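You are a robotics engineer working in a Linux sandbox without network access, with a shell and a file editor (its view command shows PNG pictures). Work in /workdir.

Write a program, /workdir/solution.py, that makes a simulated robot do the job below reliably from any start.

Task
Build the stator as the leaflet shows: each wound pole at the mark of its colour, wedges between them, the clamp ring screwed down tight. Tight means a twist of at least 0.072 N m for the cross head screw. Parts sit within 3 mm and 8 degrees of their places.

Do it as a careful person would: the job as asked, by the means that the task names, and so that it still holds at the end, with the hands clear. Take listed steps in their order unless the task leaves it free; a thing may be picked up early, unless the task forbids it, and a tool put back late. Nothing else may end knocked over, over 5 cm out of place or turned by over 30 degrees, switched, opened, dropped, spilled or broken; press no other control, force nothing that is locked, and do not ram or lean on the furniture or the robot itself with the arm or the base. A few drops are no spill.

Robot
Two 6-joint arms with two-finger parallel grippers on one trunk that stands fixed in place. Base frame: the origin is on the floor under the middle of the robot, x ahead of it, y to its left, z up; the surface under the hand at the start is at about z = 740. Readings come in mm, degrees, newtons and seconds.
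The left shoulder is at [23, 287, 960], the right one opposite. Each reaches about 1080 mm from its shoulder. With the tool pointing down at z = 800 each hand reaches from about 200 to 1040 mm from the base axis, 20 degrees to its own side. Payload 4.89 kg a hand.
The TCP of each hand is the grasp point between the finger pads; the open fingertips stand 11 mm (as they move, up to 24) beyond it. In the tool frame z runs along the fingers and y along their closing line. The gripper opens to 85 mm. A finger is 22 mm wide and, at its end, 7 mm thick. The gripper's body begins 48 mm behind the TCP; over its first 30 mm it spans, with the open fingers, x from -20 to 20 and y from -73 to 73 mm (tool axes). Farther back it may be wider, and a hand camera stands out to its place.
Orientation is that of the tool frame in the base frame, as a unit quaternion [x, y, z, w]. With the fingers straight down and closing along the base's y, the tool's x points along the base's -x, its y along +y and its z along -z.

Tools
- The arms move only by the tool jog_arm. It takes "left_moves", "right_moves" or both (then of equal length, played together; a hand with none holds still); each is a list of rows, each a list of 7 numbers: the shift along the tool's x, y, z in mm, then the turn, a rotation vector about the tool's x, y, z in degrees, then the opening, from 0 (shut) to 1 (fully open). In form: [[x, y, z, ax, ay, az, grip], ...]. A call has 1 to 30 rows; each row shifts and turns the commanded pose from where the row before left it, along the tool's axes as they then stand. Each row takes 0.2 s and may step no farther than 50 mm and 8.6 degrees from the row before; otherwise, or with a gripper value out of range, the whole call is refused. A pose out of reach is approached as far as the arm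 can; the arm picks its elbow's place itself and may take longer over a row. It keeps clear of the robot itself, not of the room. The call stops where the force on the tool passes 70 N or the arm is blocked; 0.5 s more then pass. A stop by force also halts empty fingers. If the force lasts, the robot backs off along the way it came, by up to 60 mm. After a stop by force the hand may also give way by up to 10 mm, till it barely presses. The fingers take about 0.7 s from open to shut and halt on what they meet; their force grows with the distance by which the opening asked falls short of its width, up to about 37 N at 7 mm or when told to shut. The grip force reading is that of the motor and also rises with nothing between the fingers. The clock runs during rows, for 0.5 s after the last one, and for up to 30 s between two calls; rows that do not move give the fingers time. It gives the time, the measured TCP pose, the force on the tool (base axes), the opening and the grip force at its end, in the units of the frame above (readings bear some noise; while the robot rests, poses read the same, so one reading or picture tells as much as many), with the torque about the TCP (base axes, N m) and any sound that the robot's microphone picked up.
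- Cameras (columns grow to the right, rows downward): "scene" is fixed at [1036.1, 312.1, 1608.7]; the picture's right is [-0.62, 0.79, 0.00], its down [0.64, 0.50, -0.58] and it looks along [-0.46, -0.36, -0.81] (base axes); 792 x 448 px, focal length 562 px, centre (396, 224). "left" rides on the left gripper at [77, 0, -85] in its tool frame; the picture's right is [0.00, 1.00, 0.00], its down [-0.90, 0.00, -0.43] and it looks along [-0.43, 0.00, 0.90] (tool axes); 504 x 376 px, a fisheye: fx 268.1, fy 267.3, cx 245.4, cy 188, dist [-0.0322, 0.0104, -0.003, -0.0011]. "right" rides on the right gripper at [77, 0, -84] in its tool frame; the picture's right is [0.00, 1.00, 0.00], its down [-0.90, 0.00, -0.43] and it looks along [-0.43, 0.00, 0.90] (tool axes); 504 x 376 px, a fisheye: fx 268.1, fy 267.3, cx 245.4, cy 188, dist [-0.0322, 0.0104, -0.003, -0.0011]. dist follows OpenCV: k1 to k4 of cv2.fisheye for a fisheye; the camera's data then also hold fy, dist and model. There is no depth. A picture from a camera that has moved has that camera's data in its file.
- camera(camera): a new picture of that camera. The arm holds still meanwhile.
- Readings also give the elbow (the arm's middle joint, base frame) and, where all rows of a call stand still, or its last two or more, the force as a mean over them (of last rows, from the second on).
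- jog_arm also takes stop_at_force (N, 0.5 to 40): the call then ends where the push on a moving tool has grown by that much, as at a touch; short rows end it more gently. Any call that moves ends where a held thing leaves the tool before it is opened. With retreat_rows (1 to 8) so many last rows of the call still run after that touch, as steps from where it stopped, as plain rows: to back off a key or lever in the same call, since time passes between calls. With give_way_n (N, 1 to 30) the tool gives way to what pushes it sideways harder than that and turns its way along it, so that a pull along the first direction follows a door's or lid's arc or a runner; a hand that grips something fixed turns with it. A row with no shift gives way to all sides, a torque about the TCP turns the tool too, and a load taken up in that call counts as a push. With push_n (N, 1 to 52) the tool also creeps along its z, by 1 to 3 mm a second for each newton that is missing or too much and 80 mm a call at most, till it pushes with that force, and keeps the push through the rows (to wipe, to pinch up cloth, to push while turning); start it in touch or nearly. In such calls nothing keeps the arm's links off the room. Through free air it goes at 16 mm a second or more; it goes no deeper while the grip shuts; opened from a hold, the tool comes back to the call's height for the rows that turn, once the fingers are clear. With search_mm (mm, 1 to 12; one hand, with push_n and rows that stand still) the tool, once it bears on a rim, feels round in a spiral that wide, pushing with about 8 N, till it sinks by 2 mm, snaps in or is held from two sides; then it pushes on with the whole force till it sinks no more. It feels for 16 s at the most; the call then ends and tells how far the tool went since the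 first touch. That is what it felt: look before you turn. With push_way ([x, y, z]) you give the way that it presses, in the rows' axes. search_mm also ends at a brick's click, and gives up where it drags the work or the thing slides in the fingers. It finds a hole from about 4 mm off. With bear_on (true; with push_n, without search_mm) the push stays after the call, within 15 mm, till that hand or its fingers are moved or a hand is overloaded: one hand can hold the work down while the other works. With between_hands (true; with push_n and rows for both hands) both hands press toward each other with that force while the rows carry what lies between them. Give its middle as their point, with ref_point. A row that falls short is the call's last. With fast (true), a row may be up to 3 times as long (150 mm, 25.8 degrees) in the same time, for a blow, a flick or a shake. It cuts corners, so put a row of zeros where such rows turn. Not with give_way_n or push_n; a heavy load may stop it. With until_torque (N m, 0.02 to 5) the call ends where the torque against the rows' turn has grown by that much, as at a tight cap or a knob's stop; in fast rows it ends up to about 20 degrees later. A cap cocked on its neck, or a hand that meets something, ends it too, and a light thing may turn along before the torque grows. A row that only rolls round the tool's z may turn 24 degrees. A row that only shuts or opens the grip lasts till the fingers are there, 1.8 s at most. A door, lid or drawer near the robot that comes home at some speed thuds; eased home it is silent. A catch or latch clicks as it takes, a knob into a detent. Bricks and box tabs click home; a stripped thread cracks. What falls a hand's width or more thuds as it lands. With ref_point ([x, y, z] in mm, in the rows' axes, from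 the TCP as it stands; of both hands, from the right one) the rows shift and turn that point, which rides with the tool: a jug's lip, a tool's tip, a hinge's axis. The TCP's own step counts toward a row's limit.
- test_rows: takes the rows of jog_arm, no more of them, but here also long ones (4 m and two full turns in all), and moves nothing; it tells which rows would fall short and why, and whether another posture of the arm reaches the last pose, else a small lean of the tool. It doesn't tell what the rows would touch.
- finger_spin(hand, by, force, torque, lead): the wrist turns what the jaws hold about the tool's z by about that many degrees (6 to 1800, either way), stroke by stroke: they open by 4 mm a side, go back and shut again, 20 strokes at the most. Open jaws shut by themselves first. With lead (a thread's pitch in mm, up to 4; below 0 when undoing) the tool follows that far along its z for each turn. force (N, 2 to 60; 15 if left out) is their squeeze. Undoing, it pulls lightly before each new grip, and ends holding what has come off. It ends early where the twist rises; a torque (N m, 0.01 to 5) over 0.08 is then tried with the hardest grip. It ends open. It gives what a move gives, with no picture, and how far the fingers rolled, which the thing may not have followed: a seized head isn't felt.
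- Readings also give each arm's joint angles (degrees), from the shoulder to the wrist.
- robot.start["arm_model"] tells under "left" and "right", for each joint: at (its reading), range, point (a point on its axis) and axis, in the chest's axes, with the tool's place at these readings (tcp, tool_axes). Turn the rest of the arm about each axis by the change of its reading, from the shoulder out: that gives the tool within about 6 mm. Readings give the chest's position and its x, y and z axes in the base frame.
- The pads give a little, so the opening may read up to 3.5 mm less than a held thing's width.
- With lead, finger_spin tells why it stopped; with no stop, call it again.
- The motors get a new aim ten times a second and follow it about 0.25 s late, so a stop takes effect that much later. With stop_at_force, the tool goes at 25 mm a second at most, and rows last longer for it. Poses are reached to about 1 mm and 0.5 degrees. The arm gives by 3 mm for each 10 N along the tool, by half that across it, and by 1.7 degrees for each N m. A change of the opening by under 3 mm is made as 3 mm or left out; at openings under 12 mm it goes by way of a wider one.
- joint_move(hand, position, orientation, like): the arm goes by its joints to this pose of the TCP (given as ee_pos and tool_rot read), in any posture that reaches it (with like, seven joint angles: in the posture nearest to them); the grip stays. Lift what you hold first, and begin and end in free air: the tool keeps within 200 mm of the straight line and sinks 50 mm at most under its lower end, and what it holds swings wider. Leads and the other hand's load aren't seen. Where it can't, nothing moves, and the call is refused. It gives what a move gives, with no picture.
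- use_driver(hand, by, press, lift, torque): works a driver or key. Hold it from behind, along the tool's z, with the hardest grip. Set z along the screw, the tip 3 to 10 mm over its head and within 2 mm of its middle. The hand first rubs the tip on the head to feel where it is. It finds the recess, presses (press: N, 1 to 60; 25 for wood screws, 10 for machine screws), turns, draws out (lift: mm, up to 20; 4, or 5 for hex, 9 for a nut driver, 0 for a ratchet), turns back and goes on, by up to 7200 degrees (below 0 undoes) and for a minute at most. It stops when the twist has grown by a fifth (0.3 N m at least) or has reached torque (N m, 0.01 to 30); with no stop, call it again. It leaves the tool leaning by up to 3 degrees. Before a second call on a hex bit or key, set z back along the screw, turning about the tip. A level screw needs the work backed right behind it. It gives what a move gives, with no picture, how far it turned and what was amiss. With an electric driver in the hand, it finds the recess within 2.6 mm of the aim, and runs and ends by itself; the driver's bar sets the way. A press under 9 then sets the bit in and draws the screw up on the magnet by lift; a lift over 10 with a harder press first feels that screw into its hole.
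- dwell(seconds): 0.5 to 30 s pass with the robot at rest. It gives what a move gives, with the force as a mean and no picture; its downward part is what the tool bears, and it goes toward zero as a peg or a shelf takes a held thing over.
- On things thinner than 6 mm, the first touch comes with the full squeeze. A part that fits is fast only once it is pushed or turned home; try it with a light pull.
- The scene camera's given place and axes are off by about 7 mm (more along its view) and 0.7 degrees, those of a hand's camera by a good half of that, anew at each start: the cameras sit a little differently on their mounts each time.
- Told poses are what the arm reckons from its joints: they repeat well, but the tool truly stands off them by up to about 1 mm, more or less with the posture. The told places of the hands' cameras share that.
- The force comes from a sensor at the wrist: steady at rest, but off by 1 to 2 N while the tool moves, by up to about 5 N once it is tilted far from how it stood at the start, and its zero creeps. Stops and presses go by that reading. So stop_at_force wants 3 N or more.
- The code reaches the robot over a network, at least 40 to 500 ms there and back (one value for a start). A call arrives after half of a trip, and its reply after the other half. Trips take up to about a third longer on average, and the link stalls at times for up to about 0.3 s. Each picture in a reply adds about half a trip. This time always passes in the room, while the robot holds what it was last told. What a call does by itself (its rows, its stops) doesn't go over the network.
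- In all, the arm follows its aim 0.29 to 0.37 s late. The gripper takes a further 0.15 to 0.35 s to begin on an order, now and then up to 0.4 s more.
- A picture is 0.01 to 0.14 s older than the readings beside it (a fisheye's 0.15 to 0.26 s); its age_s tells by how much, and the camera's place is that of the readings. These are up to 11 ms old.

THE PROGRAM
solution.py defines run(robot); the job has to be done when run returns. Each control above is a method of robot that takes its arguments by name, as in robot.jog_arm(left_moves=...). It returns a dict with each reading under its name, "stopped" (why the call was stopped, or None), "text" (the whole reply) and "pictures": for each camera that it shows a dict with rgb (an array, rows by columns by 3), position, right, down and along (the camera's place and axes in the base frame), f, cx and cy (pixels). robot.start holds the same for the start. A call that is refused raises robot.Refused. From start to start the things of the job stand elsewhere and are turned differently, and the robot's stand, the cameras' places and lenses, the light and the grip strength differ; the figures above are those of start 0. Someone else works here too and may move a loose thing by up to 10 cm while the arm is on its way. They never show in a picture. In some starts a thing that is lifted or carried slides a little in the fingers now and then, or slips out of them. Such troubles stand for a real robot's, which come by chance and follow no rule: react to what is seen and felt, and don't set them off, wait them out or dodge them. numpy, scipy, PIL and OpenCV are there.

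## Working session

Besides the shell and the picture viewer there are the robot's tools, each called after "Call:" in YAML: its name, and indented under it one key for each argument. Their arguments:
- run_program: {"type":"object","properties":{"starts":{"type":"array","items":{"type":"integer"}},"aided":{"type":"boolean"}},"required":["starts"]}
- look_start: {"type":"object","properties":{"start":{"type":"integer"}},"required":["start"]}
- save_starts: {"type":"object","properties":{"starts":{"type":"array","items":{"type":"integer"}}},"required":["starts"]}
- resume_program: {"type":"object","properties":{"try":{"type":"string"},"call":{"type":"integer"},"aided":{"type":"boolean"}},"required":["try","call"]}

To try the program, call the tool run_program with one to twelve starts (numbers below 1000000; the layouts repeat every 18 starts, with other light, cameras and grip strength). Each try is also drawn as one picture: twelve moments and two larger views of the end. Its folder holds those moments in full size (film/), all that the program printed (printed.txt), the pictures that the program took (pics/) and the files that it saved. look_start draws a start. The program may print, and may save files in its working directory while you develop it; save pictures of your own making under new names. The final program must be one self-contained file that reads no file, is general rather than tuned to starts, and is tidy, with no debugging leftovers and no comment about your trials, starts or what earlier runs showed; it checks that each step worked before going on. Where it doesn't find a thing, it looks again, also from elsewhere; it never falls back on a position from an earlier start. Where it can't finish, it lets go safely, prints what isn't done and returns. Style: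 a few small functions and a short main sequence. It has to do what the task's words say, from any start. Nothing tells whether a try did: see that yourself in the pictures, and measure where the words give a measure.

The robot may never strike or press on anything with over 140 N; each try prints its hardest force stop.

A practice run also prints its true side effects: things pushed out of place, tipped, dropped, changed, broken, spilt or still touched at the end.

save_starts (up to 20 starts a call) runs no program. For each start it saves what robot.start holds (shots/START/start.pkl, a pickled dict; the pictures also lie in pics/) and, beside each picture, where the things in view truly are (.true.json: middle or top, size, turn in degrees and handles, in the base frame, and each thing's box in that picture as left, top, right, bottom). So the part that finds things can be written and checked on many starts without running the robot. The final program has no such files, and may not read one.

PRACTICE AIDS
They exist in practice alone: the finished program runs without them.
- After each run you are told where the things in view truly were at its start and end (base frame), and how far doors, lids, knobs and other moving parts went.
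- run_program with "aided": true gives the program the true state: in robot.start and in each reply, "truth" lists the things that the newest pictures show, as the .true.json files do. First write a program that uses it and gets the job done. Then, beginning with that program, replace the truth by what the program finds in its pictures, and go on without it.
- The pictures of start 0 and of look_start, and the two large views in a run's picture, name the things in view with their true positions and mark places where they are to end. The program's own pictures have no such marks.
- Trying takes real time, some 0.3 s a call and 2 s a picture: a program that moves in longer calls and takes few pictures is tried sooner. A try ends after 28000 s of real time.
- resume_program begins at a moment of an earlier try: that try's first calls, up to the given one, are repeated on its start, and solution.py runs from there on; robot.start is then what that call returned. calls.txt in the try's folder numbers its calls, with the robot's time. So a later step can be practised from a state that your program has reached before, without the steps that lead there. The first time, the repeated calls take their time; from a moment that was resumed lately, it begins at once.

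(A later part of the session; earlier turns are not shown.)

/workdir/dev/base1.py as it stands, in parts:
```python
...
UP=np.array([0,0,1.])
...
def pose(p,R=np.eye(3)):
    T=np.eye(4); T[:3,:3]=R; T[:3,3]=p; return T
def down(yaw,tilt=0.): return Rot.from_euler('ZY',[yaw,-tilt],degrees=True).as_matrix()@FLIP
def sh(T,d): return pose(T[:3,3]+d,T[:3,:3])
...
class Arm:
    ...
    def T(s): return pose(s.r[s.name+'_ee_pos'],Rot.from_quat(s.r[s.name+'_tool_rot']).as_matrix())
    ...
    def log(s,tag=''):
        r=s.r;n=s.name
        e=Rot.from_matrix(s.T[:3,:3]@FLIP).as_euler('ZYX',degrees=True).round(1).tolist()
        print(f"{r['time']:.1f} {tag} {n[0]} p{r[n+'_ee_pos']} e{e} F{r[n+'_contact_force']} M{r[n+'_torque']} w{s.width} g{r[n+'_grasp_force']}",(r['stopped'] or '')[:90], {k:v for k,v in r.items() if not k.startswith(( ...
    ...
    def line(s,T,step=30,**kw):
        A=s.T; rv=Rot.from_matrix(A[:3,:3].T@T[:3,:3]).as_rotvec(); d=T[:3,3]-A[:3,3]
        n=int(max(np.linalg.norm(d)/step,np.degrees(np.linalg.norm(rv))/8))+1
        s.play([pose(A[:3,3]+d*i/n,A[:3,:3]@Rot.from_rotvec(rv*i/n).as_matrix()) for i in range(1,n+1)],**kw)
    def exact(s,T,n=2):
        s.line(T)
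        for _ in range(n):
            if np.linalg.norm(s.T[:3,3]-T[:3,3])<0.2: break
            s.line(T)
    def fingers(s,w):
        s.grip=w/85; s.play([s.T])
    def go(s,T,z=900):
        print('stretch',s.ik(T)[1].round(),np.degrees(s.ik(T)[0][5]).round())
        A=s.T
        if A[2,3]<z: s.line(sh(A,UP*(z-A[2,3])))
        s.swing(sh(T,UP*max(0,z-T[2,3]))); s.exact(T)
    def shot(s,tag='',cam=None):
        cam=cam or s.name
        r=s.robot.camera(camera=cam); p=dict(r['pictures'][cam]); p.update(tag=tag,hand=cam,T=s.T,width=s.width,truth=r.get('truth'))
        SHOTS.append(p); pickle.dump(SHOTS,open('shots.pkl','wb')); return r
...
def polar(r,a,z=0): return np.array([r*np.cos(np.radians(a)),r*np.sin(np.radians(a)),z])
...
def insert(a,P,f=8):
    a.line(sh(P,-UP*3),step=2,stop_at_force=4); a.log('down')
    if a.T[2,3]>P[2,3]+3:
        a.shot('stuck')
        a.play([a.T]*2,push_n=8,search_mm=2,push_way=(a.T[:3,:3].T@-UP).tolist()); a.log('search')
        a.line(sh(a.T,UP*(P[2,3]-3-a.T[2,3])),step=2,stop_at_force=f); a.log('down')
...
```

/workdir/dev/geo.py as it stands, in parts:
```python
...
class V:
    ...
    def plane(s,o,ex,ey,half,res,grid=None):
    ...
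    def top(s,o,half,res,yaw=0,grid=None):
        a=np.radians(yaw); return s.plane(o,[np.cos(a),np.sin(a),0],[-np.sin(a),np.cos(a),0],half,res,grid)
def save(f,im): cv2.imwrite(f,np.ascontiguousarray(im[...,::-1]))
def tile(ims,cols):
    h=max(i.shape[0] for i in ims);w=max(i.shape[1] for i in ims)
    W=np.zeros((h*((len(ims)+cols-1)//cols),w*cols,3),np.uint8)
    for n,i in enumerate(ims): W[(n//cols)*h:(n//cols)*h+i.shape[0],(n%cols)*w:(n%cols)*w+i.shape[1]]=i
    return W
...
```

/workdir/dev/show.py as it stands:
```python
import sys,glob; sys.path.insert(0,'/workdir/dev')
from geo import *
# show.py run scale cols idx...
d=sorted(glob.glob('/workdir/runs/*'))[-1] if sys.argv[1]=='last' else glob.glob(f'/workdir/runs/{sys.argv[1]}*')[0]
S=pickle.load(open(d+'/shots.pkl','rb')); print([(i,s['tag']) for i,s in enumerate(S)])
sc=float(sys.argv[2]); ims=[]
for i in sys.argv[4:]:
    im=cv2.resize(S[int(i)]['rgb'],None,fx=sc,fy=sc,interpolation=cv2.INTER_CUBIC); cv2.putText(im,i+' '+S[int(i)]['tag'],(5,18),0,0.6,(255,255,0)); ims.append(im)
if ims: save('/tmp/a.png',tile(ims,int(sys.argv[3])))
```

Call:
run_program:
  starts: [1]
  aided: true

```text
start 1: the program ran to its end; ended at 159 s after 84 calls; force stops 0; side effects: none; picture: runs/009_start1/film.png
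truly, at the start (base frame, mm): insulating disc middle [818.0, -200.0, 749.0], turned 121.0 degrees; red wound pole middle [754.0, 17.0, 768.0], turned -112.0 degrees; yellow wound pole middle [802.0, -80.0, 768.0], turned -70.0 degrees; blue wound pole middle [950.0, -95.0, 768.0], turned -57.0 degrees; red wound pole middle [862.0, -67.0, 768.0], turned -67.0 degrees; yellow wound pole middle [743.0, 95.0, 768.0], turned -119.0 degrees; blue wound pole middle [920.0, 66.0, 768.0], turned -103.0 degrees; slot wedge middle [500.0, 6.0, 771.0], turned -90.0 degrees; slot wedge middle [450.0, 6.0, 771.0], turned -90.0 degrees; slot wedge middle [400.0, 6.0, 771.0], turned -90.0 degrees; slot wedge middle [500.0, -44.0, 771.0], turned -90.0 degrees; slot wedge middle [450.0, -44.0, 771.0], turned -90.0 degrees; slot wedge middle [400.0, -44.0, 771.0], turned -90.0 degrees; clamp ring middle [453.0, -192.0, 745.0], turned -114.0 degrees; cross head screw middle [506.0, 75.0, 753.0], turned -180.0 degrees; cross head screw middle [470.0, 75.0, 753.0], turned -180.0 degrees
truly, at the end (base frame, mm): insulating disc middle [818.0, -200.0, 749.0], turned 121.0 degrees; red wound pole middle [754.0, 17.0, 768.0], turned -112.0 degrees; yellow wound pole middle [802.0, -80.0, 768.0], turned -70.0 degrees; blue wound pole middle [950.0, -95.0, 768.0], turned -57.0 degrees; red wound pole middle [862.0, -67.0, 768.0], turned -67.0 degrees; yellow wound pole middle [743.0, 95.0, 768.0], turned -119.0 degrees; blue wound pole middle [920.0, 66.0, 768.0], turned -103.0 degrees; slot wedge middle [500.0, 6.0, 771.0], turned -90.0 degrees; slot wedge middle [450.0, 6.0, 771.0], turned -90.0 degrees; slot wedge middle [400.0, 6.0, 771.0], turned -90.0 degrees; slot wedge middle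 [500.0, -44.0, 771.0], turned -90.0 degrees; slot wedge middle [450.0, -44.0, 771.0], turned -90.0 degrees; slot wedge middle [400.0, -44.0, 771.0], turned -90.0 degrees; clamp ring middle [668.0, -111.0, 793.0], turned -60.0 degrees; cross head screw middle [726.0, -77.0, 792.0], turned -148.0 degrees; cross head screw middle [594.0, -77.0, 794.0], turned 150.0 degrees
5, 823.6] e[30.0, 0.3, 0.1] F[0.1, -0.6, -0.2] M[0.0, -0.06, 0.02] w8.5 g22.9 stopped in row 13 (right hand): the force on the tool changed by as much as was asked; the 
   TRUE cross head screw [726.0, -77.0, 794.0] -150.0 0 [785.0, 803.0]
   TRUE cross head screw [434.0, 75.0, 753.0] -180.0 0 [744.0, 762.0]
96.9 spin r p[726.1, -77.0, 822.4] e[30.6, 0.8, -0.4] F[0.0, 0.3, -0.1] M[-0.05, -0.03, 0.0] w15.2 g0.0  {'fingers rolled': 720.0, 'strokes': 6}
5, -0.006]
right_contact_force: [0.0, 0.3, -0.1]
right_mean force: [0.1, 0.03, -0.25]
right_torque: [-0.05, -0.03, 0.0]
right_gripper_width: 15.2
right_grasp_force: 0.0
right_joint angles: [17.1, 45.0, 0.0, 74.8, 119.1, 90.6, -13.5]
right_elbow: [345.0, -324.9, 1261.0]
chest position: [0.0, 0.0, 960.0]
chest axes: [[1.0, 0.0, 0.0], [0.0, 1.0, 0.0], [0.0, 0.0, 1.0]]
fingers rolled: 720.0
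strokes: 6
   TRUE cross head screw [726.0, -77.0, 792.0] -148.0 0 [783.0, 801.0]
   TRUE cross head screw [434.0, 75.0, 753.0] -180.0 0 [744.0, 762.0]
stretch 536.0 -38.0
111.4 shut r p[470.2, 74.7, 782.3] e[-0.1, -0.1, 0.1] F[0.0, 0.4, -0.2] M[-0.05, -0.01, 0.02] w8.5 g22.7  
stretch 534.0 -51.0
121.0 down r p[593.8, -76.9, 823.5] e[-30.0, 0.2, -0.1] F[-0.2, -0.5, 0.1] M[-0.02, -0.02, 0.02] w8.5 g23.1 stopped in row 13 (right hand): the force on the tool changed by as much as was asked; the 
   TRUE cross head screw [594.0, -77.0, 794.0] 150.0 0 [785.0, 803.0]
   TRUE cross head screw [434.0, 75.0, 753.0] -180.0 0 [744.0, 762.0]
   TRUE cross head screw [726.0, -77.0, 792.0] -148.0 0 [783.0, 801.0]
   TRUE cross head screw [594.0, -77.0, 794.0] 150.0 0 [785.0, 803.0]
stretch 514.0 -41.0
135.1 shut r p[434.1, 75.3, 782.0] e[0.0, 0.1, 0.3] F[0.2, 0.2, 0.1] M[0.0, -0.01, -0.02] w8.5 g22.6  
stretch 542.0 81.0
143.8 down r p[660.1, -191.2, 823.2] e[90.2, -0.0, 0.2] F[-0.2, 0.1, 0.4] M[-0.05, -0.04, 0.03] w8.7 g23.0 stopped in row 13 (right hand): the force on the tool changed by as much as was asked; the 
   TRUE cross head screw [660.0, -191.0, 794.0] -89.0 0 [785.0, 803.0]
   TRUE cross head screw [594.0, -77.0, 794.0] 150.0 0 [785.0, 803.0]
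   TRUE cross head screw [660.0, -191.0, 794.0] -89.0 0 [785.0, 803.0]
stretch 723.0 12.0
   TRUE cross head screw [726.0, -77.0, 792.0] -148.0 0 [783.0, 801.0]
   TRUE cross head screw [660.0, -191.0, 794.0] -89.0 0 [785.0, 803.0]
stretch 570.0 74.0
   TRUE cross head screw [726.0, -77.0, 792.0] -148.0 0 [783.0, 801.0]
   TRUE cross head screw [594.0, -77.0, 794.0] 150.0 0 [785.0, 803.0]
```

```bash
cd /workdir; cat > /tmp/c6.py <<'EOF'
import sys; sys.path.insert(0,'/workdir/dev')
from geo import *
S=pickle.load(open('/workdir/runs/009_start1/shots.pkl','rb'))
a=V(S[-2]).top((726,-77,801),22,0.08); b=V(S[-1]).top((660,-191,803),22,0.08)
S=pickle.load(open('/workdir/runs/004_start1/shots.pkl','rb')); x=np.load('/tmp/c1.npy')
v=V(S[2],x[:6]); n=np.array([949,-177,0])-v.t; n[2]=0; n/=np.linalg.norm(n)
c=v.plane((949,-177,850),np.cross(n,[0,0,1]),[0,0,1],110,0.4,10)
save('/tmp/a.png',tile([a,b,c],3))
EOF
python3 /tmp/c6.py; grep down runs/009_start1/printed.txt | head -1; tail -3 runs/009_start1/calls.txt
```

```text
24.2 down r p[659.6, -56.0, 815.2] e[0.1, -0.2, 0.1] F[0.3, 0.5, -0.5] M[-0.06, -0.03, 0.05] w13.1 g23.4 stopped in row 12 (right hand): the force on the tool changed by as much as was asked; the 
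82 157.6 s jog_arm
83 158.6 s jog_arm
84 158.7 s camera
```

View /tmp/a.png

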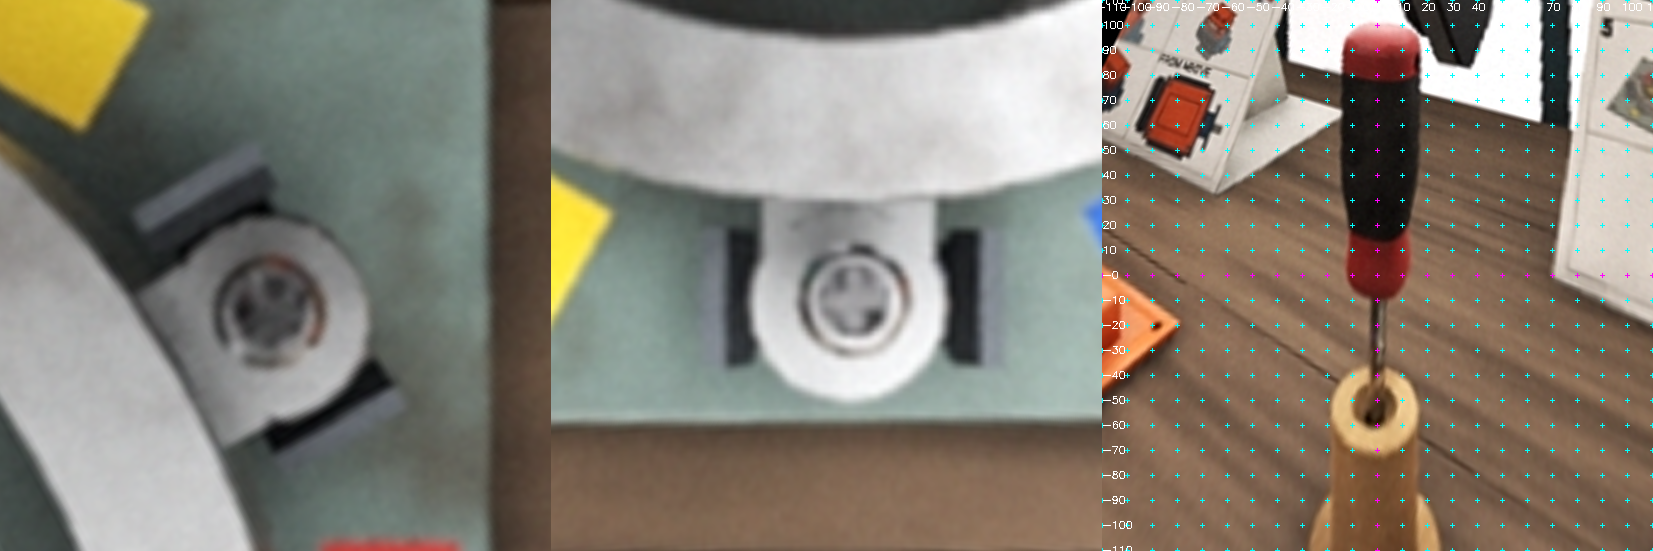

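```bash
cd /workdir; cat dev/base1.py > solution.py; cat >> solution.py <<'EOF'
def tr(r,name,near=None):
    L=[t for t in r.get('truth') or [] if name in t['name']]
    if near is not None: L=sorted(L,key=lambda t:np.hypot(t['centre'][0]-near[0],t['centre'][1]-near[1]))[:1]
    for t in L: print('      TRUE',t['name'],t['centre'],t['yaw'],t['tilt'],t['foot_top_z'],t.get('handles',''))
    return L[0] if L else None
def run(robot):
    a=Arm(robot,'right'); b=Arm(robot,'left')
    a.fingers(70)
    R=down(15,35)
    a.go(pose((840,-200,1000),R),1000); t=tr(a.shot('driver'),'driver')
    c=np.array(t['centre']); h=np.array(t['handles'][0]); ax=(h-c)/np.linalg.norm(h-c); print(ax)
    G=pose(c+ax*76-R[:,2]*5,R)
    a.line(sh(G,-R[:,2]*50)); a.shot('pre'); a.exact(G); a.fingers(0); a.log('shut'); tr(a.shot('held'),'driver')
    a.line(sh(a.T,UP*85),step=10); a.log('up'); t=tr(a.shot('held'),'driver')
    c=np.array(t['centre']); h=np.array(t['handles'][0]); ax=(h-c)/np.linalg.norm(h-c)
    tipT=np.linalg.inv(a.T)@[*(c-ax*103),1]; print('tip',tipT, a.T[:3,:3].T@ax)
    S=H+polar(76,30,801)
    for yaw in (100,15,-70):
        R=down(yaw,35); P=pose(S+UP*8-R@tipT[:3],R); a.go(P,1015); a.log('over'); tr(a.shot('over'),'driver')
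EOF
```

```text
(no output)
```

Call:
resume_program:
  try: "runs/009_start1"
  call: 83
  aided: true

```text
start 1: the program crashed; ended at 169 s after 7 calls; force stops 0; side effects: none; picture: runs/010_start1/film.png
truly, at the start (base frame, mm): insulating disc middle [818.0, -200.0, 749.0], turned 121.0 degrees; red wound pole middle [754.0, 17.0, 768.0], turned -112.0 degrees; yellow wound pole middle [802.0, -80.0, 768.0], turned -70.0 degrees; blue wound pole middle [950.0, -95.0, 768.0], turned -57.0 degrees; red wound pole middle [862.0, -67.0, 768.0], turned -67.0 degrees; yellow wound pole middle [743.0, 95.0, 768.0], turned -119.0 degrees; blue wound pole middle [920.0, 66.0, 768.0], turned -103.0 degrees; slot wedge middle [500.0, 6.0, 771.0], turned -90.0 degrees; slot wedge middle [450.0, 6.0, 771.0], turned -90.0 degrees; slot wedge middle [400.0, 6.0, 771.0], turned -90.0 degrees; slot wedge middle [500.0, -44.0, 771.0], turned -90.0 degrees; slot wedge middle [450.0, -44.0, 771.0], turned -90.0 degrees; slot wedge middle [400.0, -44.0, 771.0], turned -90.0 degrees; clamp ring middle [453.0, -192.0, 745.0], turned -114.0 degrees; cross head screw middle [506.0, 75.0, 753.0], turned -180.0 degrees; cross head screw middle [470.0, 75.0, 753.0], turned -180.0 degrees
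truly, at the end (base frame, mm): insulating disc middle [818.0, -200.0, 749.0], turned 121.0 degrees; red wound pole middle [754.0, 17.0, 768.0], turned -112.0 degrees; yellow wound pole middle [802.0, -80.0, 768.0], turned -70.0 degrees; blue wound pole middle [950.0, -95.0, 768.0], turned -57.0 degrees; red wound pole middle [862.0, -67.0, 768.0], turned -67.0 degrees; yellow wound pole middle [743.0, 95.0, 768.0], turned -119.0 degrees; blue wound pole middle [920.0, 66.0, 768.0], turned -103.0 degrees; slot wedge middle [500.0, 6.0, 771.0], turned -90.0 degrees; slot wedge middle [450.0, 6.0, 771.0], turned -90.0 degrees; slot wedge middle [400.0, 6.0, 771.0], turned -90.0 degrees; slot wedge middle [500.0, -44.0, 771.0], turned -90.0 degrees; slot wedge middle [450.0, -44.0, 771.0], turned -90.0 degrees; slot wedge middle [400.0, -44.0, 771.0], turned -90.0 degrees; clamp ring middle [668.0, -111.0, 793.0], turned -60.0 degrees; cross head screw middle [726.0, -77.0, 792.0], turned -148.0 degrees; cross head screw middle [660.0, -191.0, 794.0], turned -89.0 degrees
stretch 604.0 9.0
Traceback (most recent call last):
  File "solution.py", line 106, in run
    c=np.array(t['centre']); h=np.array(t['handles'][0]); ax=(h-c)/np.linalg.norm(h-c); print(ax)
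               ~^^^^^^^^^^
TypeError: 'NoneType' object is not subscriptable
```

```bash
cd /workdir; d=$(ls -d runs/* | tail -1); tail -1 $d/calls.txt; python3 dev/show.py last 1.3 3 0 1 3 4 5 6
```

```text
90 168.5 s camera
[(0, 'driver')]Traceback (most recent call last):
  File "/workdir/dev/show.py", line 8, in <module>
    im=cv2.resize(S[int(i)]['rgb'],None,fx=sc,fy=sc,interpolation=cv2.INTER_CUBIC); cv2.putText(im,i+' '+S[int(i)]['tag'],(5,18),0,0.6,(255,255,0)); ims.append(im)
                  ~^^^^^^^^
IndexError: list index out of range
```

View /tmp/a.png

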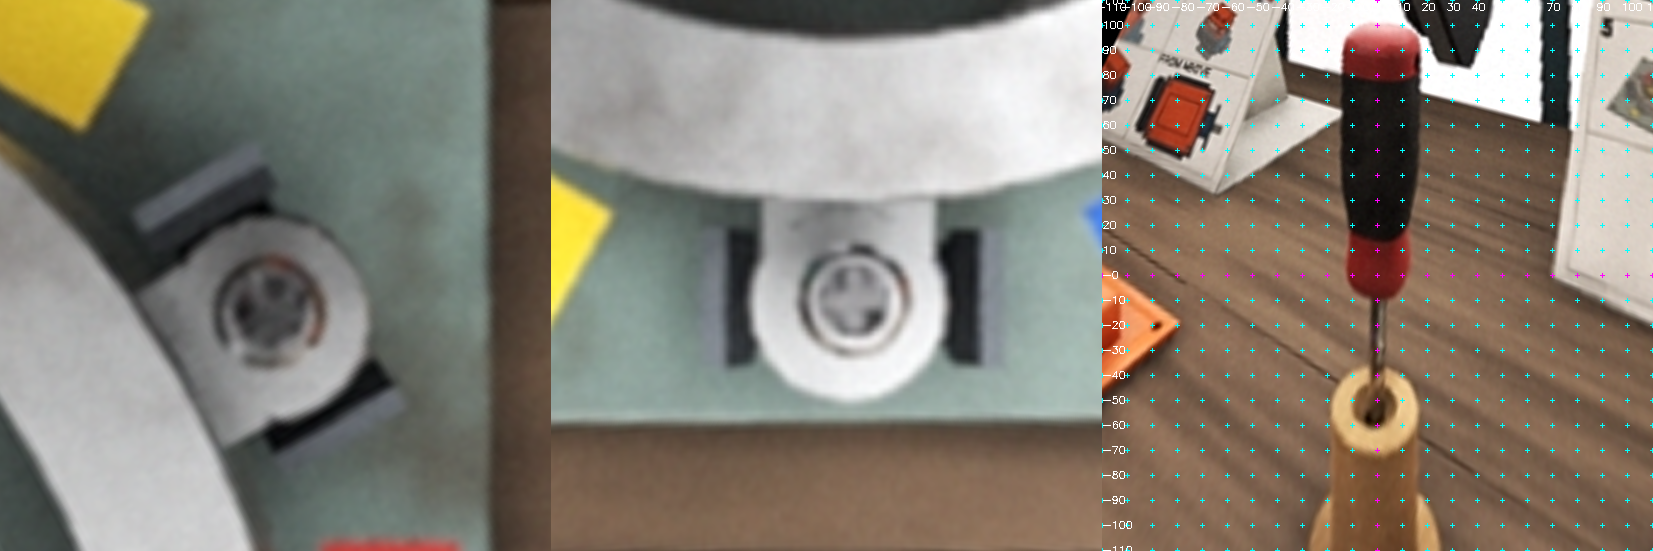

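```bash
cd /workdir; ls; ls runs; cat dev/base1.py; cat dev/geo.py; cat solution.py | tail -60
```

```text
dev
pics
runs
shots
solution.py
start0
002_start4
003_start1
004_start1
005_start1
006_start1
007_start1
008_start1
009_start1
010_start1
import numpy as np, cv2, pickle, time
from scipy.spatial.transform import Rotation as Rot
UP=np.array([0,0,1.])
FLIP=np.diag([-1.,1,-1])
def rz(a): return Rot.from_euler('z',a,degrees=True).as_matrix()
def pose(p,R=np.eye(3)):
    T=np.eye(4); T[:3,:3]=R; T[:3,3]=p; return T
def down(yaw,tilt=0.): return Rot.from_euler('ZY',[yaw,-tilt],degrees=True).as_matrix()@FLIP
def sh(T,d): return pose(T[:3,3]+d,T[:3,:3])
def tip(w): return np.sqrt(57.5**2-(37-(85.4-w)/2)**2)-33
SHOTS=[]
class Arm:
    def __init__(s,robot,name):
        s.robot=robot; s.name=name; s.side=1 if name=='right' else -1
        s.base=np.array([60,-420.*s.side,960]); s.r=robot.start; s.grip=min(1,s.width/85) if s.r[name+'_grasp_force']<10 else 0
    @property
    def T(s): return pose(s.r[s.name+'_ee_pos'],Rot.from_quat(s.r[s.name+'_tool_rot']).as_matrix())
    @property
    def width(s): return s.r[s.name+'_gripper_width']
    def log(s,tag=''):
        r=s.r;n=s.name
        e=Rot.from_matrix(s.T[:3,:3]@FLIP).as_euler('ZYX',degrees=True).round(1).tolist()
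        print(f"{r['time']:.1f} {tag} {n[0]} p{r[n+'_ee_pos']} e{e} F{r[n+'_contact_force']} M{r[n+'_torque']} w{s.width} g{r[n+'_grasp_force']}",(r['stopped'] or '')[:90], {k:v for k,v in r.items() if not k.startswith(('left','right','chest','text','time','truth','pictures','stopped','arm_model','stops so'))} or '')
    def ik(s,T):
        W=T[:3,3]-242*T[:3,2]-s.base; phi=np.arctan2(W[1],W[0])-np.arcsin(s.side*133.5/np.hypot(W[0],W[1]))
        Rh=Rot.from_euler('z',phi).as_matrix(); p,w,r=Rot.from_matrix(Rh.T@T[:3,:3]@FLIP).as_euler('YXZ')
        Q=Rh.T@W-100*np.array([np.cos(p),0,-np.sin(p)])
        return np.array([phi,Q[0],T[2,3],p,w,r]),np.hypot(Q[0],Q[2])
    def fk(s,u):
        phi,rho,z,p,w,r=u; Rh=Rot.from_euler('z',phi).as_matrix(); R=Rh@Rot.from_euler('YXZ',[p,w,r]).as_matrix()@FLIP
        P=s.base+Rh@np.array([rho+100*np.cos(p),s.side*133.5,0])+242*R[:,2]; P[2]=z; return pose(P,R)
    def play(s,Ts,**kw):
        rows=[];A=s.T
        for B in Ts:
            D=np.linalg.inv(A)@B; rows.append([*D[:3,3],*Rot.from_matrix(D[:3,:3]).as_rotvec(degrees=True),s.grip]); A=B
        for i in range(0,len(rows),30):
            s.r=s.robot.jog_arm(**{s.name+'_moves':np.array(rows[i:i+30]).tolist()},**kw)
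            if s.r['stopped']: break
    def swing(s,T):
        a,b=s.ik(s.T)[0],s.ik(T)[0]; n=1
        while True:
            Ts=[s.fk(a+(b-a)*i/n) for i in range(n+1)]
            if all(np.linalg.norm(A[:3,3]-B[:3,3])<45 and Rot.from_matrix(A[:3,:3].T@B[:3,:3]).magnitude()<np.radians(8.4) for A,B in zip(Ts,Ts[1:])): break
            n+=1
        s.play(Ts[1:])
    def line(s,T,step=30,**kw):
        A=s.T; rv=Rot.from_matrix(A[:3,:3].T@T[:3,:3]).as_rotvec(); d=T[:3,3]-A[:3,3]
        n=int(max(np.linalg.norm(d)/step,np.degrees(np.linalg.norm(rv))/8))+1
        s.play([pose(A[:3,3]+d*i/n,A[:3,:3]@Rot.from_rotvec(rv*i/n).as_matrix()) for i in range(1,n+1)],**kw)
    def exact(s,T,n=2):
        s.line(T)
        for _ in range(n):
            if np.linalg.norm(s.T[:3,3]-T[:3,3])<0.2: break
            s.line(T)
    def fingers(s,w):
        s.grip=w/85; s.play([s.T])
    def go(s,T,z=900):
        print('stretch',s.ik(T)[1].round(),np.degrees(s.ik(T)[0][5]).round())
        A=s.T
        if A[2,3]<z: s.line(sh(A,UP*(z-A[2,3])))
        s.swing(sh(T,UP*max(0,z-T[2,3]))); s.exact(T)
    def shot(s,tag='',cam=None):
        cam=cam or s.name
        r=s.robot.camera(camera=cam); p=dict(r['pictures'][cam]); p.update(tag=tag,hand=cam,T=s.T,width=s.width,truth=r.get('truth'))
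        SHOTS.append(p); pickle.dump(SHOTS,open('shots.pkl','wb')); return r
def truth(r,name):
    for t in r.get('truth') or []:
        if name in t['name']: print('   TRUE',t['name'],t['centre'],t['yaw'],t['tilt'],t['foot_top_z'])
H=np.array([660,-115,0.])
def polar(r,a,z=0): return np.array([r*np.cos(np.radians(a)),r*np.sin(np.radians(a)),z])
def gp(c,yaw,tilt,w,depth):
    """grasp pose with the pad's lower end `depth` beyond point c"""
    R=down(yaw,tilt); return pose(np.array(c,float)-R[:,2]*(tip(w)-depth),R)
def insert(a,P,f=8):
    a.line(sh(P,-UP*3),step=2,stop_at_force=4); a.log('down')
    if a.T[2,3]>P[2,3]+3:
        a.shot('stuck')
        a.play([a.T]*2,push_n=8,search_mm=2,push_way=(a.T[:3,:3].T@-UP).tolist()); a.log('search')
        a.line(sh(a.T,UP*(P[2,3]-3-a.T[2,3])),step=2,stop_at_force=f); a.log('down')
def pole(a,p,yaw,slot,flip,tilt):
    c=np.array([*p,793])-polar(1.2,yaw)
    a.fingers(30)
    G=gp(c,yaw+flip,tilt,12,5); a.go(sh(G,UP*25)); a.log('above'); a.exact(G); a.log('at')
    a.fingers(0); a.log('shut'); a.shot('gripped')
    P=gp(H+polar(41.1,slot,803),slot+flip,tilt,12,5)
    a.go(sh(P,UP*45)); a.log('over'); a.shot('over'); a.exact(sh(P,UP*33)); a.log('near'); print(P[:3,3])
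    insert(a,P)
    a.fingers(22); a.line(sh(a.T,UP*50)); a.shot('placed')
def wedge(a,p,slot,flip,push):
    a.fingers(26)
    G=gp([*p,799],-90+flip,0,14,12); a.go(sh(G,UP*25),870); a.exact(G); a.fingers(0); a.log('shut'); None
    P=gp(H+polar(44,slot,805),slot+flip,0,14,12)
    a.go(sh(P,UP*62),890); a.exact(sh(P,UP*50)); a.log('near'); print(P[:3,3])
    insert(a,sh(P,UP*(3 if push else 18)))
    a.fingers(19); a.line(sh(a.T,UP*50)); None
import numpy as np, cv2, pickle
from scipy.spatial.transform import Rotation as Rot
from scipy.optimize import least_squares
class V:
    def __init__(s,p,corr=np.zeros(6)):
        s.p=p; s.rgb=p['rgb']; s.f=np.array([p['f'],p.get('fy',p['f'])]); s.c=np.array([p['cx'],p['cy']]); s.k=p.get('dist')
        R=np.array([p['right'],p['down'],p['along']]).T
        U,_,Vt=np.linalg.svd(R); s.R0=U@Vt; s.t0=np.array(p['position'],float); s.set(corr)
    def set(s,corr):
        s.t=s.t0+s.R0@corr[:3]; s.R=s.R0@Rot.from_rotvec(np.radians(corr[3:6])).as_matrix(); return s
    def proj(s,P):
        q=(np.asarray(P,float)-s.t)@s.R
        if s.k is None: return q[...,:2]/q[...,2:]*s.f+s.c
        r=np.hypot(q[...,0],q[...,1])+1e-12; th=np.arctan2(r,q[...,2]); t2=th*th; k=s.k
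        d=th*(1+t2*(k[0]+t2*(k[1]+t2*(k[2]+t2*k[3]))))
        return q[...,:2]*(d/r)[...,None]*s.f+s.c
    def ray(s,uv):
        m=(np.asarray(uv,float)-s.c)/s.f
        if s.k is None: q=np.concatenate([m,np.ones(m.shape[:-1]+(1,))],-1); q/=np.linalg.norm(q,axis=-1,keepdims=True); return q@s.R.T
        d=np.linalg.norm(m,axis=-1)+1e-12; th=d.copy(); k=s.k
        for _ in range(8):
            t2=th*th; th=d/(1+t2*(k[0]+t2*(k[1]+t2*(k[2]+t2*k[3]))))
        return np.concatenate([m*(np.sin(th)/d)[...,None],np.cos(th)[...,None]],-1)@s.R.T
    def at(s,uv,z):
        r=s.ray(uv); return s.t+r*((z-s.t[2])/r[...,2])[...,None]
    def plane(s,o,ex,ey,half,res,grid=None):
        g=np.arange(-half,half+1e-6,res); X,Y=np.meshgrid(g,-g)
        P=np.asarray(o,float)+X[...,None]*np.asarray(ex,float)+Y[...,None]*np.asarray(ey,float)
        uv=s.proj(P).astype(np.float32); im=cv2.remap(s.rgb,uv[...,0],uv[...,1],cv2.INTER_CUBIC)
        if grid:
            im=im.copy()
            for v in np.arange(-(half//grid)*grid,half+1e-6,grid):
                i=int(round((v+half)/res))
                for w in np.arange(-(half//grid)*grid,half+1e-6,grid):
                    j=int(round((w+half)/res)); cv2.drawMarker(im,(i,j),(0,255,255) if v and w else (255,0,255),cv2.MARKER_CROSS,5,1)
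                cv2.putText(im,f'{v:g}',(i-6,10),0,0.35,(255,255,255)); cv2.putText(im,f'{-v:g}',(0,i+3),0,0.35,(255,255,255))
        return im
    def top(s,o,half,res,yaw=0,grid=None):
        a=np.radians(yaw); return s.plane(o,[np.cos(a),np.sin(a),0],[-np.sin(a),np.cos(a),0],half,res,grid)
def save(f,im): cv2.imwrite(f,np.ascontiguousarray(im[...,::-1]))
def tile(ims,cols):
    h=max(i.shape[0] for i in ims);w=max(i.shape[1] for i in ims)
    W=np.zeros((h*((len(ims)+cols-1)//cols),w*cols,3),np.uint8)
    for n,i in enumerate(ims): W[(n//cols)*h:(n//cols)*h+i.shape[0],(n%cols)*w:(n%cols)*w+i.shape[1]]=i
    return W
def tri(vs,uvs):
    A=np.zeros((3,3));b=np.zeros(3)
    for v,uv in zip(vs,uvs):
        r=v.ray(uv);M=np.eye(3)-np.outer(r,r);A+=M;b+=M@v.t
    return np.linalg.solve(A,b)
    def fingers(s,w):
        s.grip=w/85; s.play([s.T])
    def go(s,T,z=900):
        print('stretch',s.ik(T)[1].round(),np.degrees(s.ik(T)[0][5]).round())
        A=s.T
        if A[2,3]<z: s.line(sh(A,UP*(z-A[2,3])))
        s.swing(sh(T,UP*max(0,z-T[2,3]))); s.exact(T)
    def shot(s,tag='',cam=None):
        cam=cam or s.name
        r=s.robot.camera(camera=cam); p=dict(r['pictures'][cam]); p.update(tag=tag,hand=cam,T=s.T,width=s.width,truth=r.get('truth'))
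        SHOTS.append(p); pickle.dump(SHOTS,open('shots.pkl','wb')); return r
def truth(r,name):
    for t in r.get('truth') or []:
        if name in t['name']: print('   TRUE',t['name'],t['centre'],t['yaw'],t['tilt'],t['foot_top_z'])
H=np.array([660,-115,0.])
def polar(r,a,z=0): return np.array([r*np.cos(np.radians(a)),r*np.sin(np.radians(a)),z])
def gp(c,yaw,tilt,w,depth):
    """grasp pose with the pad's lower end `depth` beyond point c"""
    R=down(yaw,tilt); return pose(np.array(c,float)-R[:,2]*(tip(w)-depth),R)
def insert(a,P,f=8):
    a.line(sh(P,-UP*3),step=2,stop_at_force=4); a.log('down')
    if a.T[2,3]>P[2,3]+3:
        a.shot('stuck')
        a.play([a.T]*2,push_n=8,search_mm=2,push_way=(a.T[:3,:3].T@-UP).tolist()); a.log('search')
        a.line(sh(a.T,UP*(P[2,3]-3-a.T[2,3])),step=2,stop_at_force=f); a.log('down')
def pole(a,p,yaw,slot,flip,tilt):
    c=np.array([*p,793])-polar(1.2,yaw)
    a.fingers(30)
    G=gp(c,yaw+flip,tilt,12,5); a.go(sh(G,UP*25)); a.log('above'); a.exact(G); a.log('at')
    a.fingers(0); a.log('shut'); a.shot('gripped')
    P=gp(H+polar(41.1,slot,803),slot+flip,tilt,12,5)
    a.go(sh(P,UP*45)); a.log('over'); a.shot('over'); a.exact(sh(P,UP*33)); a.log('near'); print(P[:3,3])
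    insert(a,P)
    a.fingers(22); a.line(sh(a.T,UP*50)); a.shot('placed')
def wedge(a,p,slot,flip,push):
    a.fingers(26)
    G=gp([*p,799],-90+flip,0,14,12); a.go(sh(G,UP*25),870); a.exact(G); a.fingers(0); a.log('shut'); None
    P=gp(H+polar(44,slot,805),slot+flip,0,14,12)
    a.go(sh(P,UP*62),890); a.exact(sh(P,UP*50)); a.log('near'); print(P[:3,3])
    insert(a,sh(P,UP*(3 if push else 18)))
    a.fingers(19); a.line(sh(a.T,UP*50)); None
def tr(r,name,near=None):
    L=[t for t in r.get('truth') or [] if name in t['name']]
    if near is not None: L=sorted(L,key=lambda t:np.hypot(t['centre'][0]-near[0],t['centre'][1]-near[1]))[:1]
    for t in L: print('      TRUE',t['name'],t['centre'],t['yaw'],t['tilt'],t['foot_top_z'],t.get('handles',''))
    return L[0] if L else None
def run(robot):
    a=Arm(robot,'right'); b=Arm(robot,'left')
    a.fingers(70)
    R=down(15,35)
    a.go(pose((840,-200,1000),R),1000); t=tr(a.shot('driver'),'driver')
    c=np.array(t['centre']); h=np.array(t['handles'][0]); ax=(h-c)/np.linalg.norm(h-c); print(ax)
    G=pose(c+ax*76-R[:,2]*5,R)
    a.line(sh(G,-R[:,2]*50)); a.shot('pre'); a.exact(G); a.fingers(0); a.log('shut'); tr(a.shot('held'),'driver')
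    a.line(sh(a.T,UP*85),step=10); a.log('up'); t=tr(a.shot('held'),'driver')
    c=np.array(t['centre']); h=np.array(t['handles'][0]); ax=(h-c)/np.linalg.norm(h-c)
    tipT=np.linalg.inv(a.T)@[*(c-ax*103),1]; print('tip',tipT, a.T[:3,:3].T@ax)
    S=H+polar(76,30,801)
    for yaw in (100,15,-70):
        R=down(yaw,35); P=pose(S+UP*8-R@tipT[:3],R); a.go(P,1015); a.log('over'); tr(a.shot('over'),'driver')
```

```bash
cd /workdir; cat runs/009_start1/calls.txt | tail -30; cat runs/009_start1/printed.txt | tail -40; cat dev/show.py
```

```text
55 122.8 s camera
56 124.0 s jog_arm
57 125.8 s jog_arm
58 127.5 s jog_arm
59 128.7 s jog_arm
60 129.7 s jog_arm
61 130.7 s jog_arm
62 131.7 s jog_arm
63 132.7 s jog_arm
64 133.7 s jog_arm
65 135.1 s jog_arm
66 136.5 s jog_arm
67 139.5 s jog_arm
68 140.7 s jog_arm
69 143.8 s jog_arm
70 143.9 s camera
71 145.4 s jog_arm
72 145.5 s camera
73 146.7 s jog_arm
74 149.1 s jog_arm
75 150.1 s jog_arm
76 151.1 s jog_arm
77 152.1 s jog_arm
78 152.2 s camera
79 153.2 s jog_arm
80 155.6 s jog_arm
81 156.6 s jog_arm
82 157.6 s jog_arm
83 158.6 s jog_arm
84 158.7 s camera
stretch 648.0 13.0
45.2 down r p[725.5, -77.5, 823.6] e[30.0, 0.3, 0.1] F[0.1, -0.6, -0.2] M[0.0, -0.06, 0.02] w8.5 g22.9 stopped in row 13 (right hand): the force on the tool changed by as much as was asked; the 
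   TRUE cross head screw [726.0, -77.0, 794.0] -150.0 0 [785.0, 803.0]
   TRUE cross head screw [434.0, 75.0, 753.0] -180.0 0 [744.0, 762.0]
96.9 spin r p[726.1, -77.0, 822.4] e[30.6, 0.8, -0.4] F[0.0, 0.3, -0.1] M[-0.05, -0.03, 0.0] w15.2 g0.0  {'fingers rolled': 720.0, 'strokes': 6}
5, -0.006]
right_contact_force: [0.0, 0.3, -0.1]
right_mean force: [0.1, 0.03, -0.25]
right_torque: [-0.05, -0.03, 0.0]
right_gripper_width: 15.2
right_grasp_force: 0.0
right_joint angles: [17.1, 45.0, 0.0, 74.8, 119.1, 90.6, -13.5]
right_elbow: [345.0, -324.9, 1261.0]
chest position: [0.0, 0.0, 960.0]
chest axes: [[1.0, 0.0, 0.0], [0.0, 1.0, 0.0], [0.0, 0.0, 1.0]]
fingers rolled: 720.0
strokes: 6
   TRUE cross head screw [726.0, -77.0, 792.0] -148.0 0 [783.0, 801.0]
   TRUE cross head screw [434.0, 75.0, 753.0] -180.0 0 [744.0, 762.0]
stretch 536.0 -38.0
111.4 shut r p[470.2, 74.7, 782.3] e[-0.1, -0.1, 0.1] F[0.0, 0.4, -0.2] M[-0.05, -0.01, 0.02] w8.5 g22.7  
stretch 534.0 -51.0
121.0 down r p[593.8, -76.9, 823.5] e[-30.0, 0.2, -0.1] F[-0.2, -0.5, 0.1] M[-0.02, -0.02, 0.02] w8.5 g23.1 stopped in row 13 (right hand): the force on the tool changed by as much as was asked; the 
   TRUE cross head screw [594.0, -77.0, 794.0] 150.0 0 [785.0, 803.0]
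   TRUE cross head screw [434.0, 75.0, 753.0] -180.0 0 [744.0, 762.0]
   TRUE cross head screw [726.0, -77.0, 792.0] -148.0 0 [783.0, 801.0]
   TRUE cross head screw [594.0, -77.0, 794.0] 150.0 0 [785.0, 803.0]
stretch 514.0 -41.0
135.1 shut r p[434.1, 75.3, 782.0] e[0.0, 0.1, 0.3] F[0.2, 0.2, 0.1] M[0.0, -0.01, -0.02] w8.5 g22.6  
stretch 542.0 81.0
143.8 down r p[660.1, -191.2, 823.2] e[90.2, -0.0, 0.2] F[-0.2, 0.1, 0.4] M[-0.05, -0.04, 0.03] w8.7 g23.0 stopped in row 13 (right hand): the force on the tool changed by as much as was asked; the 
   TRUE cross head screw [660.0, -191.0, 794.0] -89.0 0 [785.0, 803.0]
   TRUE cross head screw [594.0, -77.0, 794.0] 150.0 0 [785.0, 803.0]
   TRUE cross head screw [660.0, -191.0, 794.0] -89.0 0 [785.0, 803.0]
stretch 723.0 12.0
   TRUE cross head screw [726.0, -77.0, 792.0] -148.0 0 [783.0, 801.0]
   TRUE cross head screw [660.0, -191.0, 794.0] -89.0 0 [785.0, 803.0]
stretch 570.0 74.0
   TRUE cross head screw [726.0, -77.0, 792.0] -148.0 0 [783.0, 801.0]
   TRUE cross head screw [594.0, -77.0, 794.0] 150.0 0 [785.0, 803.0]
import sys,glob; sys.path.insert(0,'/workdir/dev')
from geo import *
# show.py run scale cols idx...
d=sorted(glob.glob('/workdir/runs/*'))[-1] if sys.argv[1]=='last' else glob.glob(f'/workdir/runs/{sys.argv[1]}*')[0]
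S=pickle.load(open(d+'/shots.pkl','rb')); print([(i,s['tag']) for i,s in enumerate(S)])
sc=float(sys.argv[2]); ims=[]
for i in sys.argv[4:]:
    im=cv2.resize(S[int(i)]['rgb'],None,fx=sc,fy=sc,interpolation=cv2.INTER_CUBIC); cv2.putText(im,i+' '+S[int(i)]['tag'],(5,18),0,0.6,(255,255,0)); ims.append(im)
if ims: save('/tmp/a.png',tile(ims,int(sys.argv[3])))
```

```bash
cd /workdir; cat > /tmp/e.py <<'EOF'
def tr(r,name,near=None,quiet=False):
    L=[t for t in r.get('truth') or [] if name in t['name']]
    if near is not None: L=sorted(L,key=lambda t:np.hypot(t['centre'][0]-near[0],t['centre'][1]-near[1]))[:1]
    if not quiet:
        for t in L: print('      TRUE',t['name'],t['centre'],t['yaw'],t['tilt'],t['foot_top_z'],t.get('handles',''))
    return L[0] if L else None
def run(robot):
    a=Arm(robot,'right'); b=Arm(robot,'left')
    a.fingers(70)
    R=down(15,35)
    a.go(pose((880,-190,1000),R),1000); r=a.shot('driver'); print([t['name'] for t in r['truth']]); t=tr(r,'driver')
    c=np.array([953,-179,848.]); ax=np.array([0.035,-0.017,1.]); ax/=np.linalg.norm(ax)
    G=pose(c+ax*76-R[:,2]*5,R)
    a.line(sh(G,-R[:,2]*50)); tr(a.shot('pre'),'driver'); a.exact(G); a.fingers(0); a.log('shut'); tr(a.shot('held'),'driver')
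    a.line(sh(a.T,UP*85),step=10); a.log('up'); t=tr(a.shot('held'),'driver')
    S=H+polar(76,30,801)
    R=down(20,35); P=pose(S+UP*(179+15)-R[:,2]*5,R); a.go(P,1015); a.log('over'); r=a.shot('over'); print([t['name'] for t in r['truth']]); tr(r,'driver'); tr(r,'screw')
    a.line(sh(a.T,UP*3)); tr(a.r,'driver'); tr(a.r,'screw')
    a.shot('scene',cam='scene')
EOF
cat dev/base1.py /tmp/e.py > solution.py
```

```text
(no output)
```

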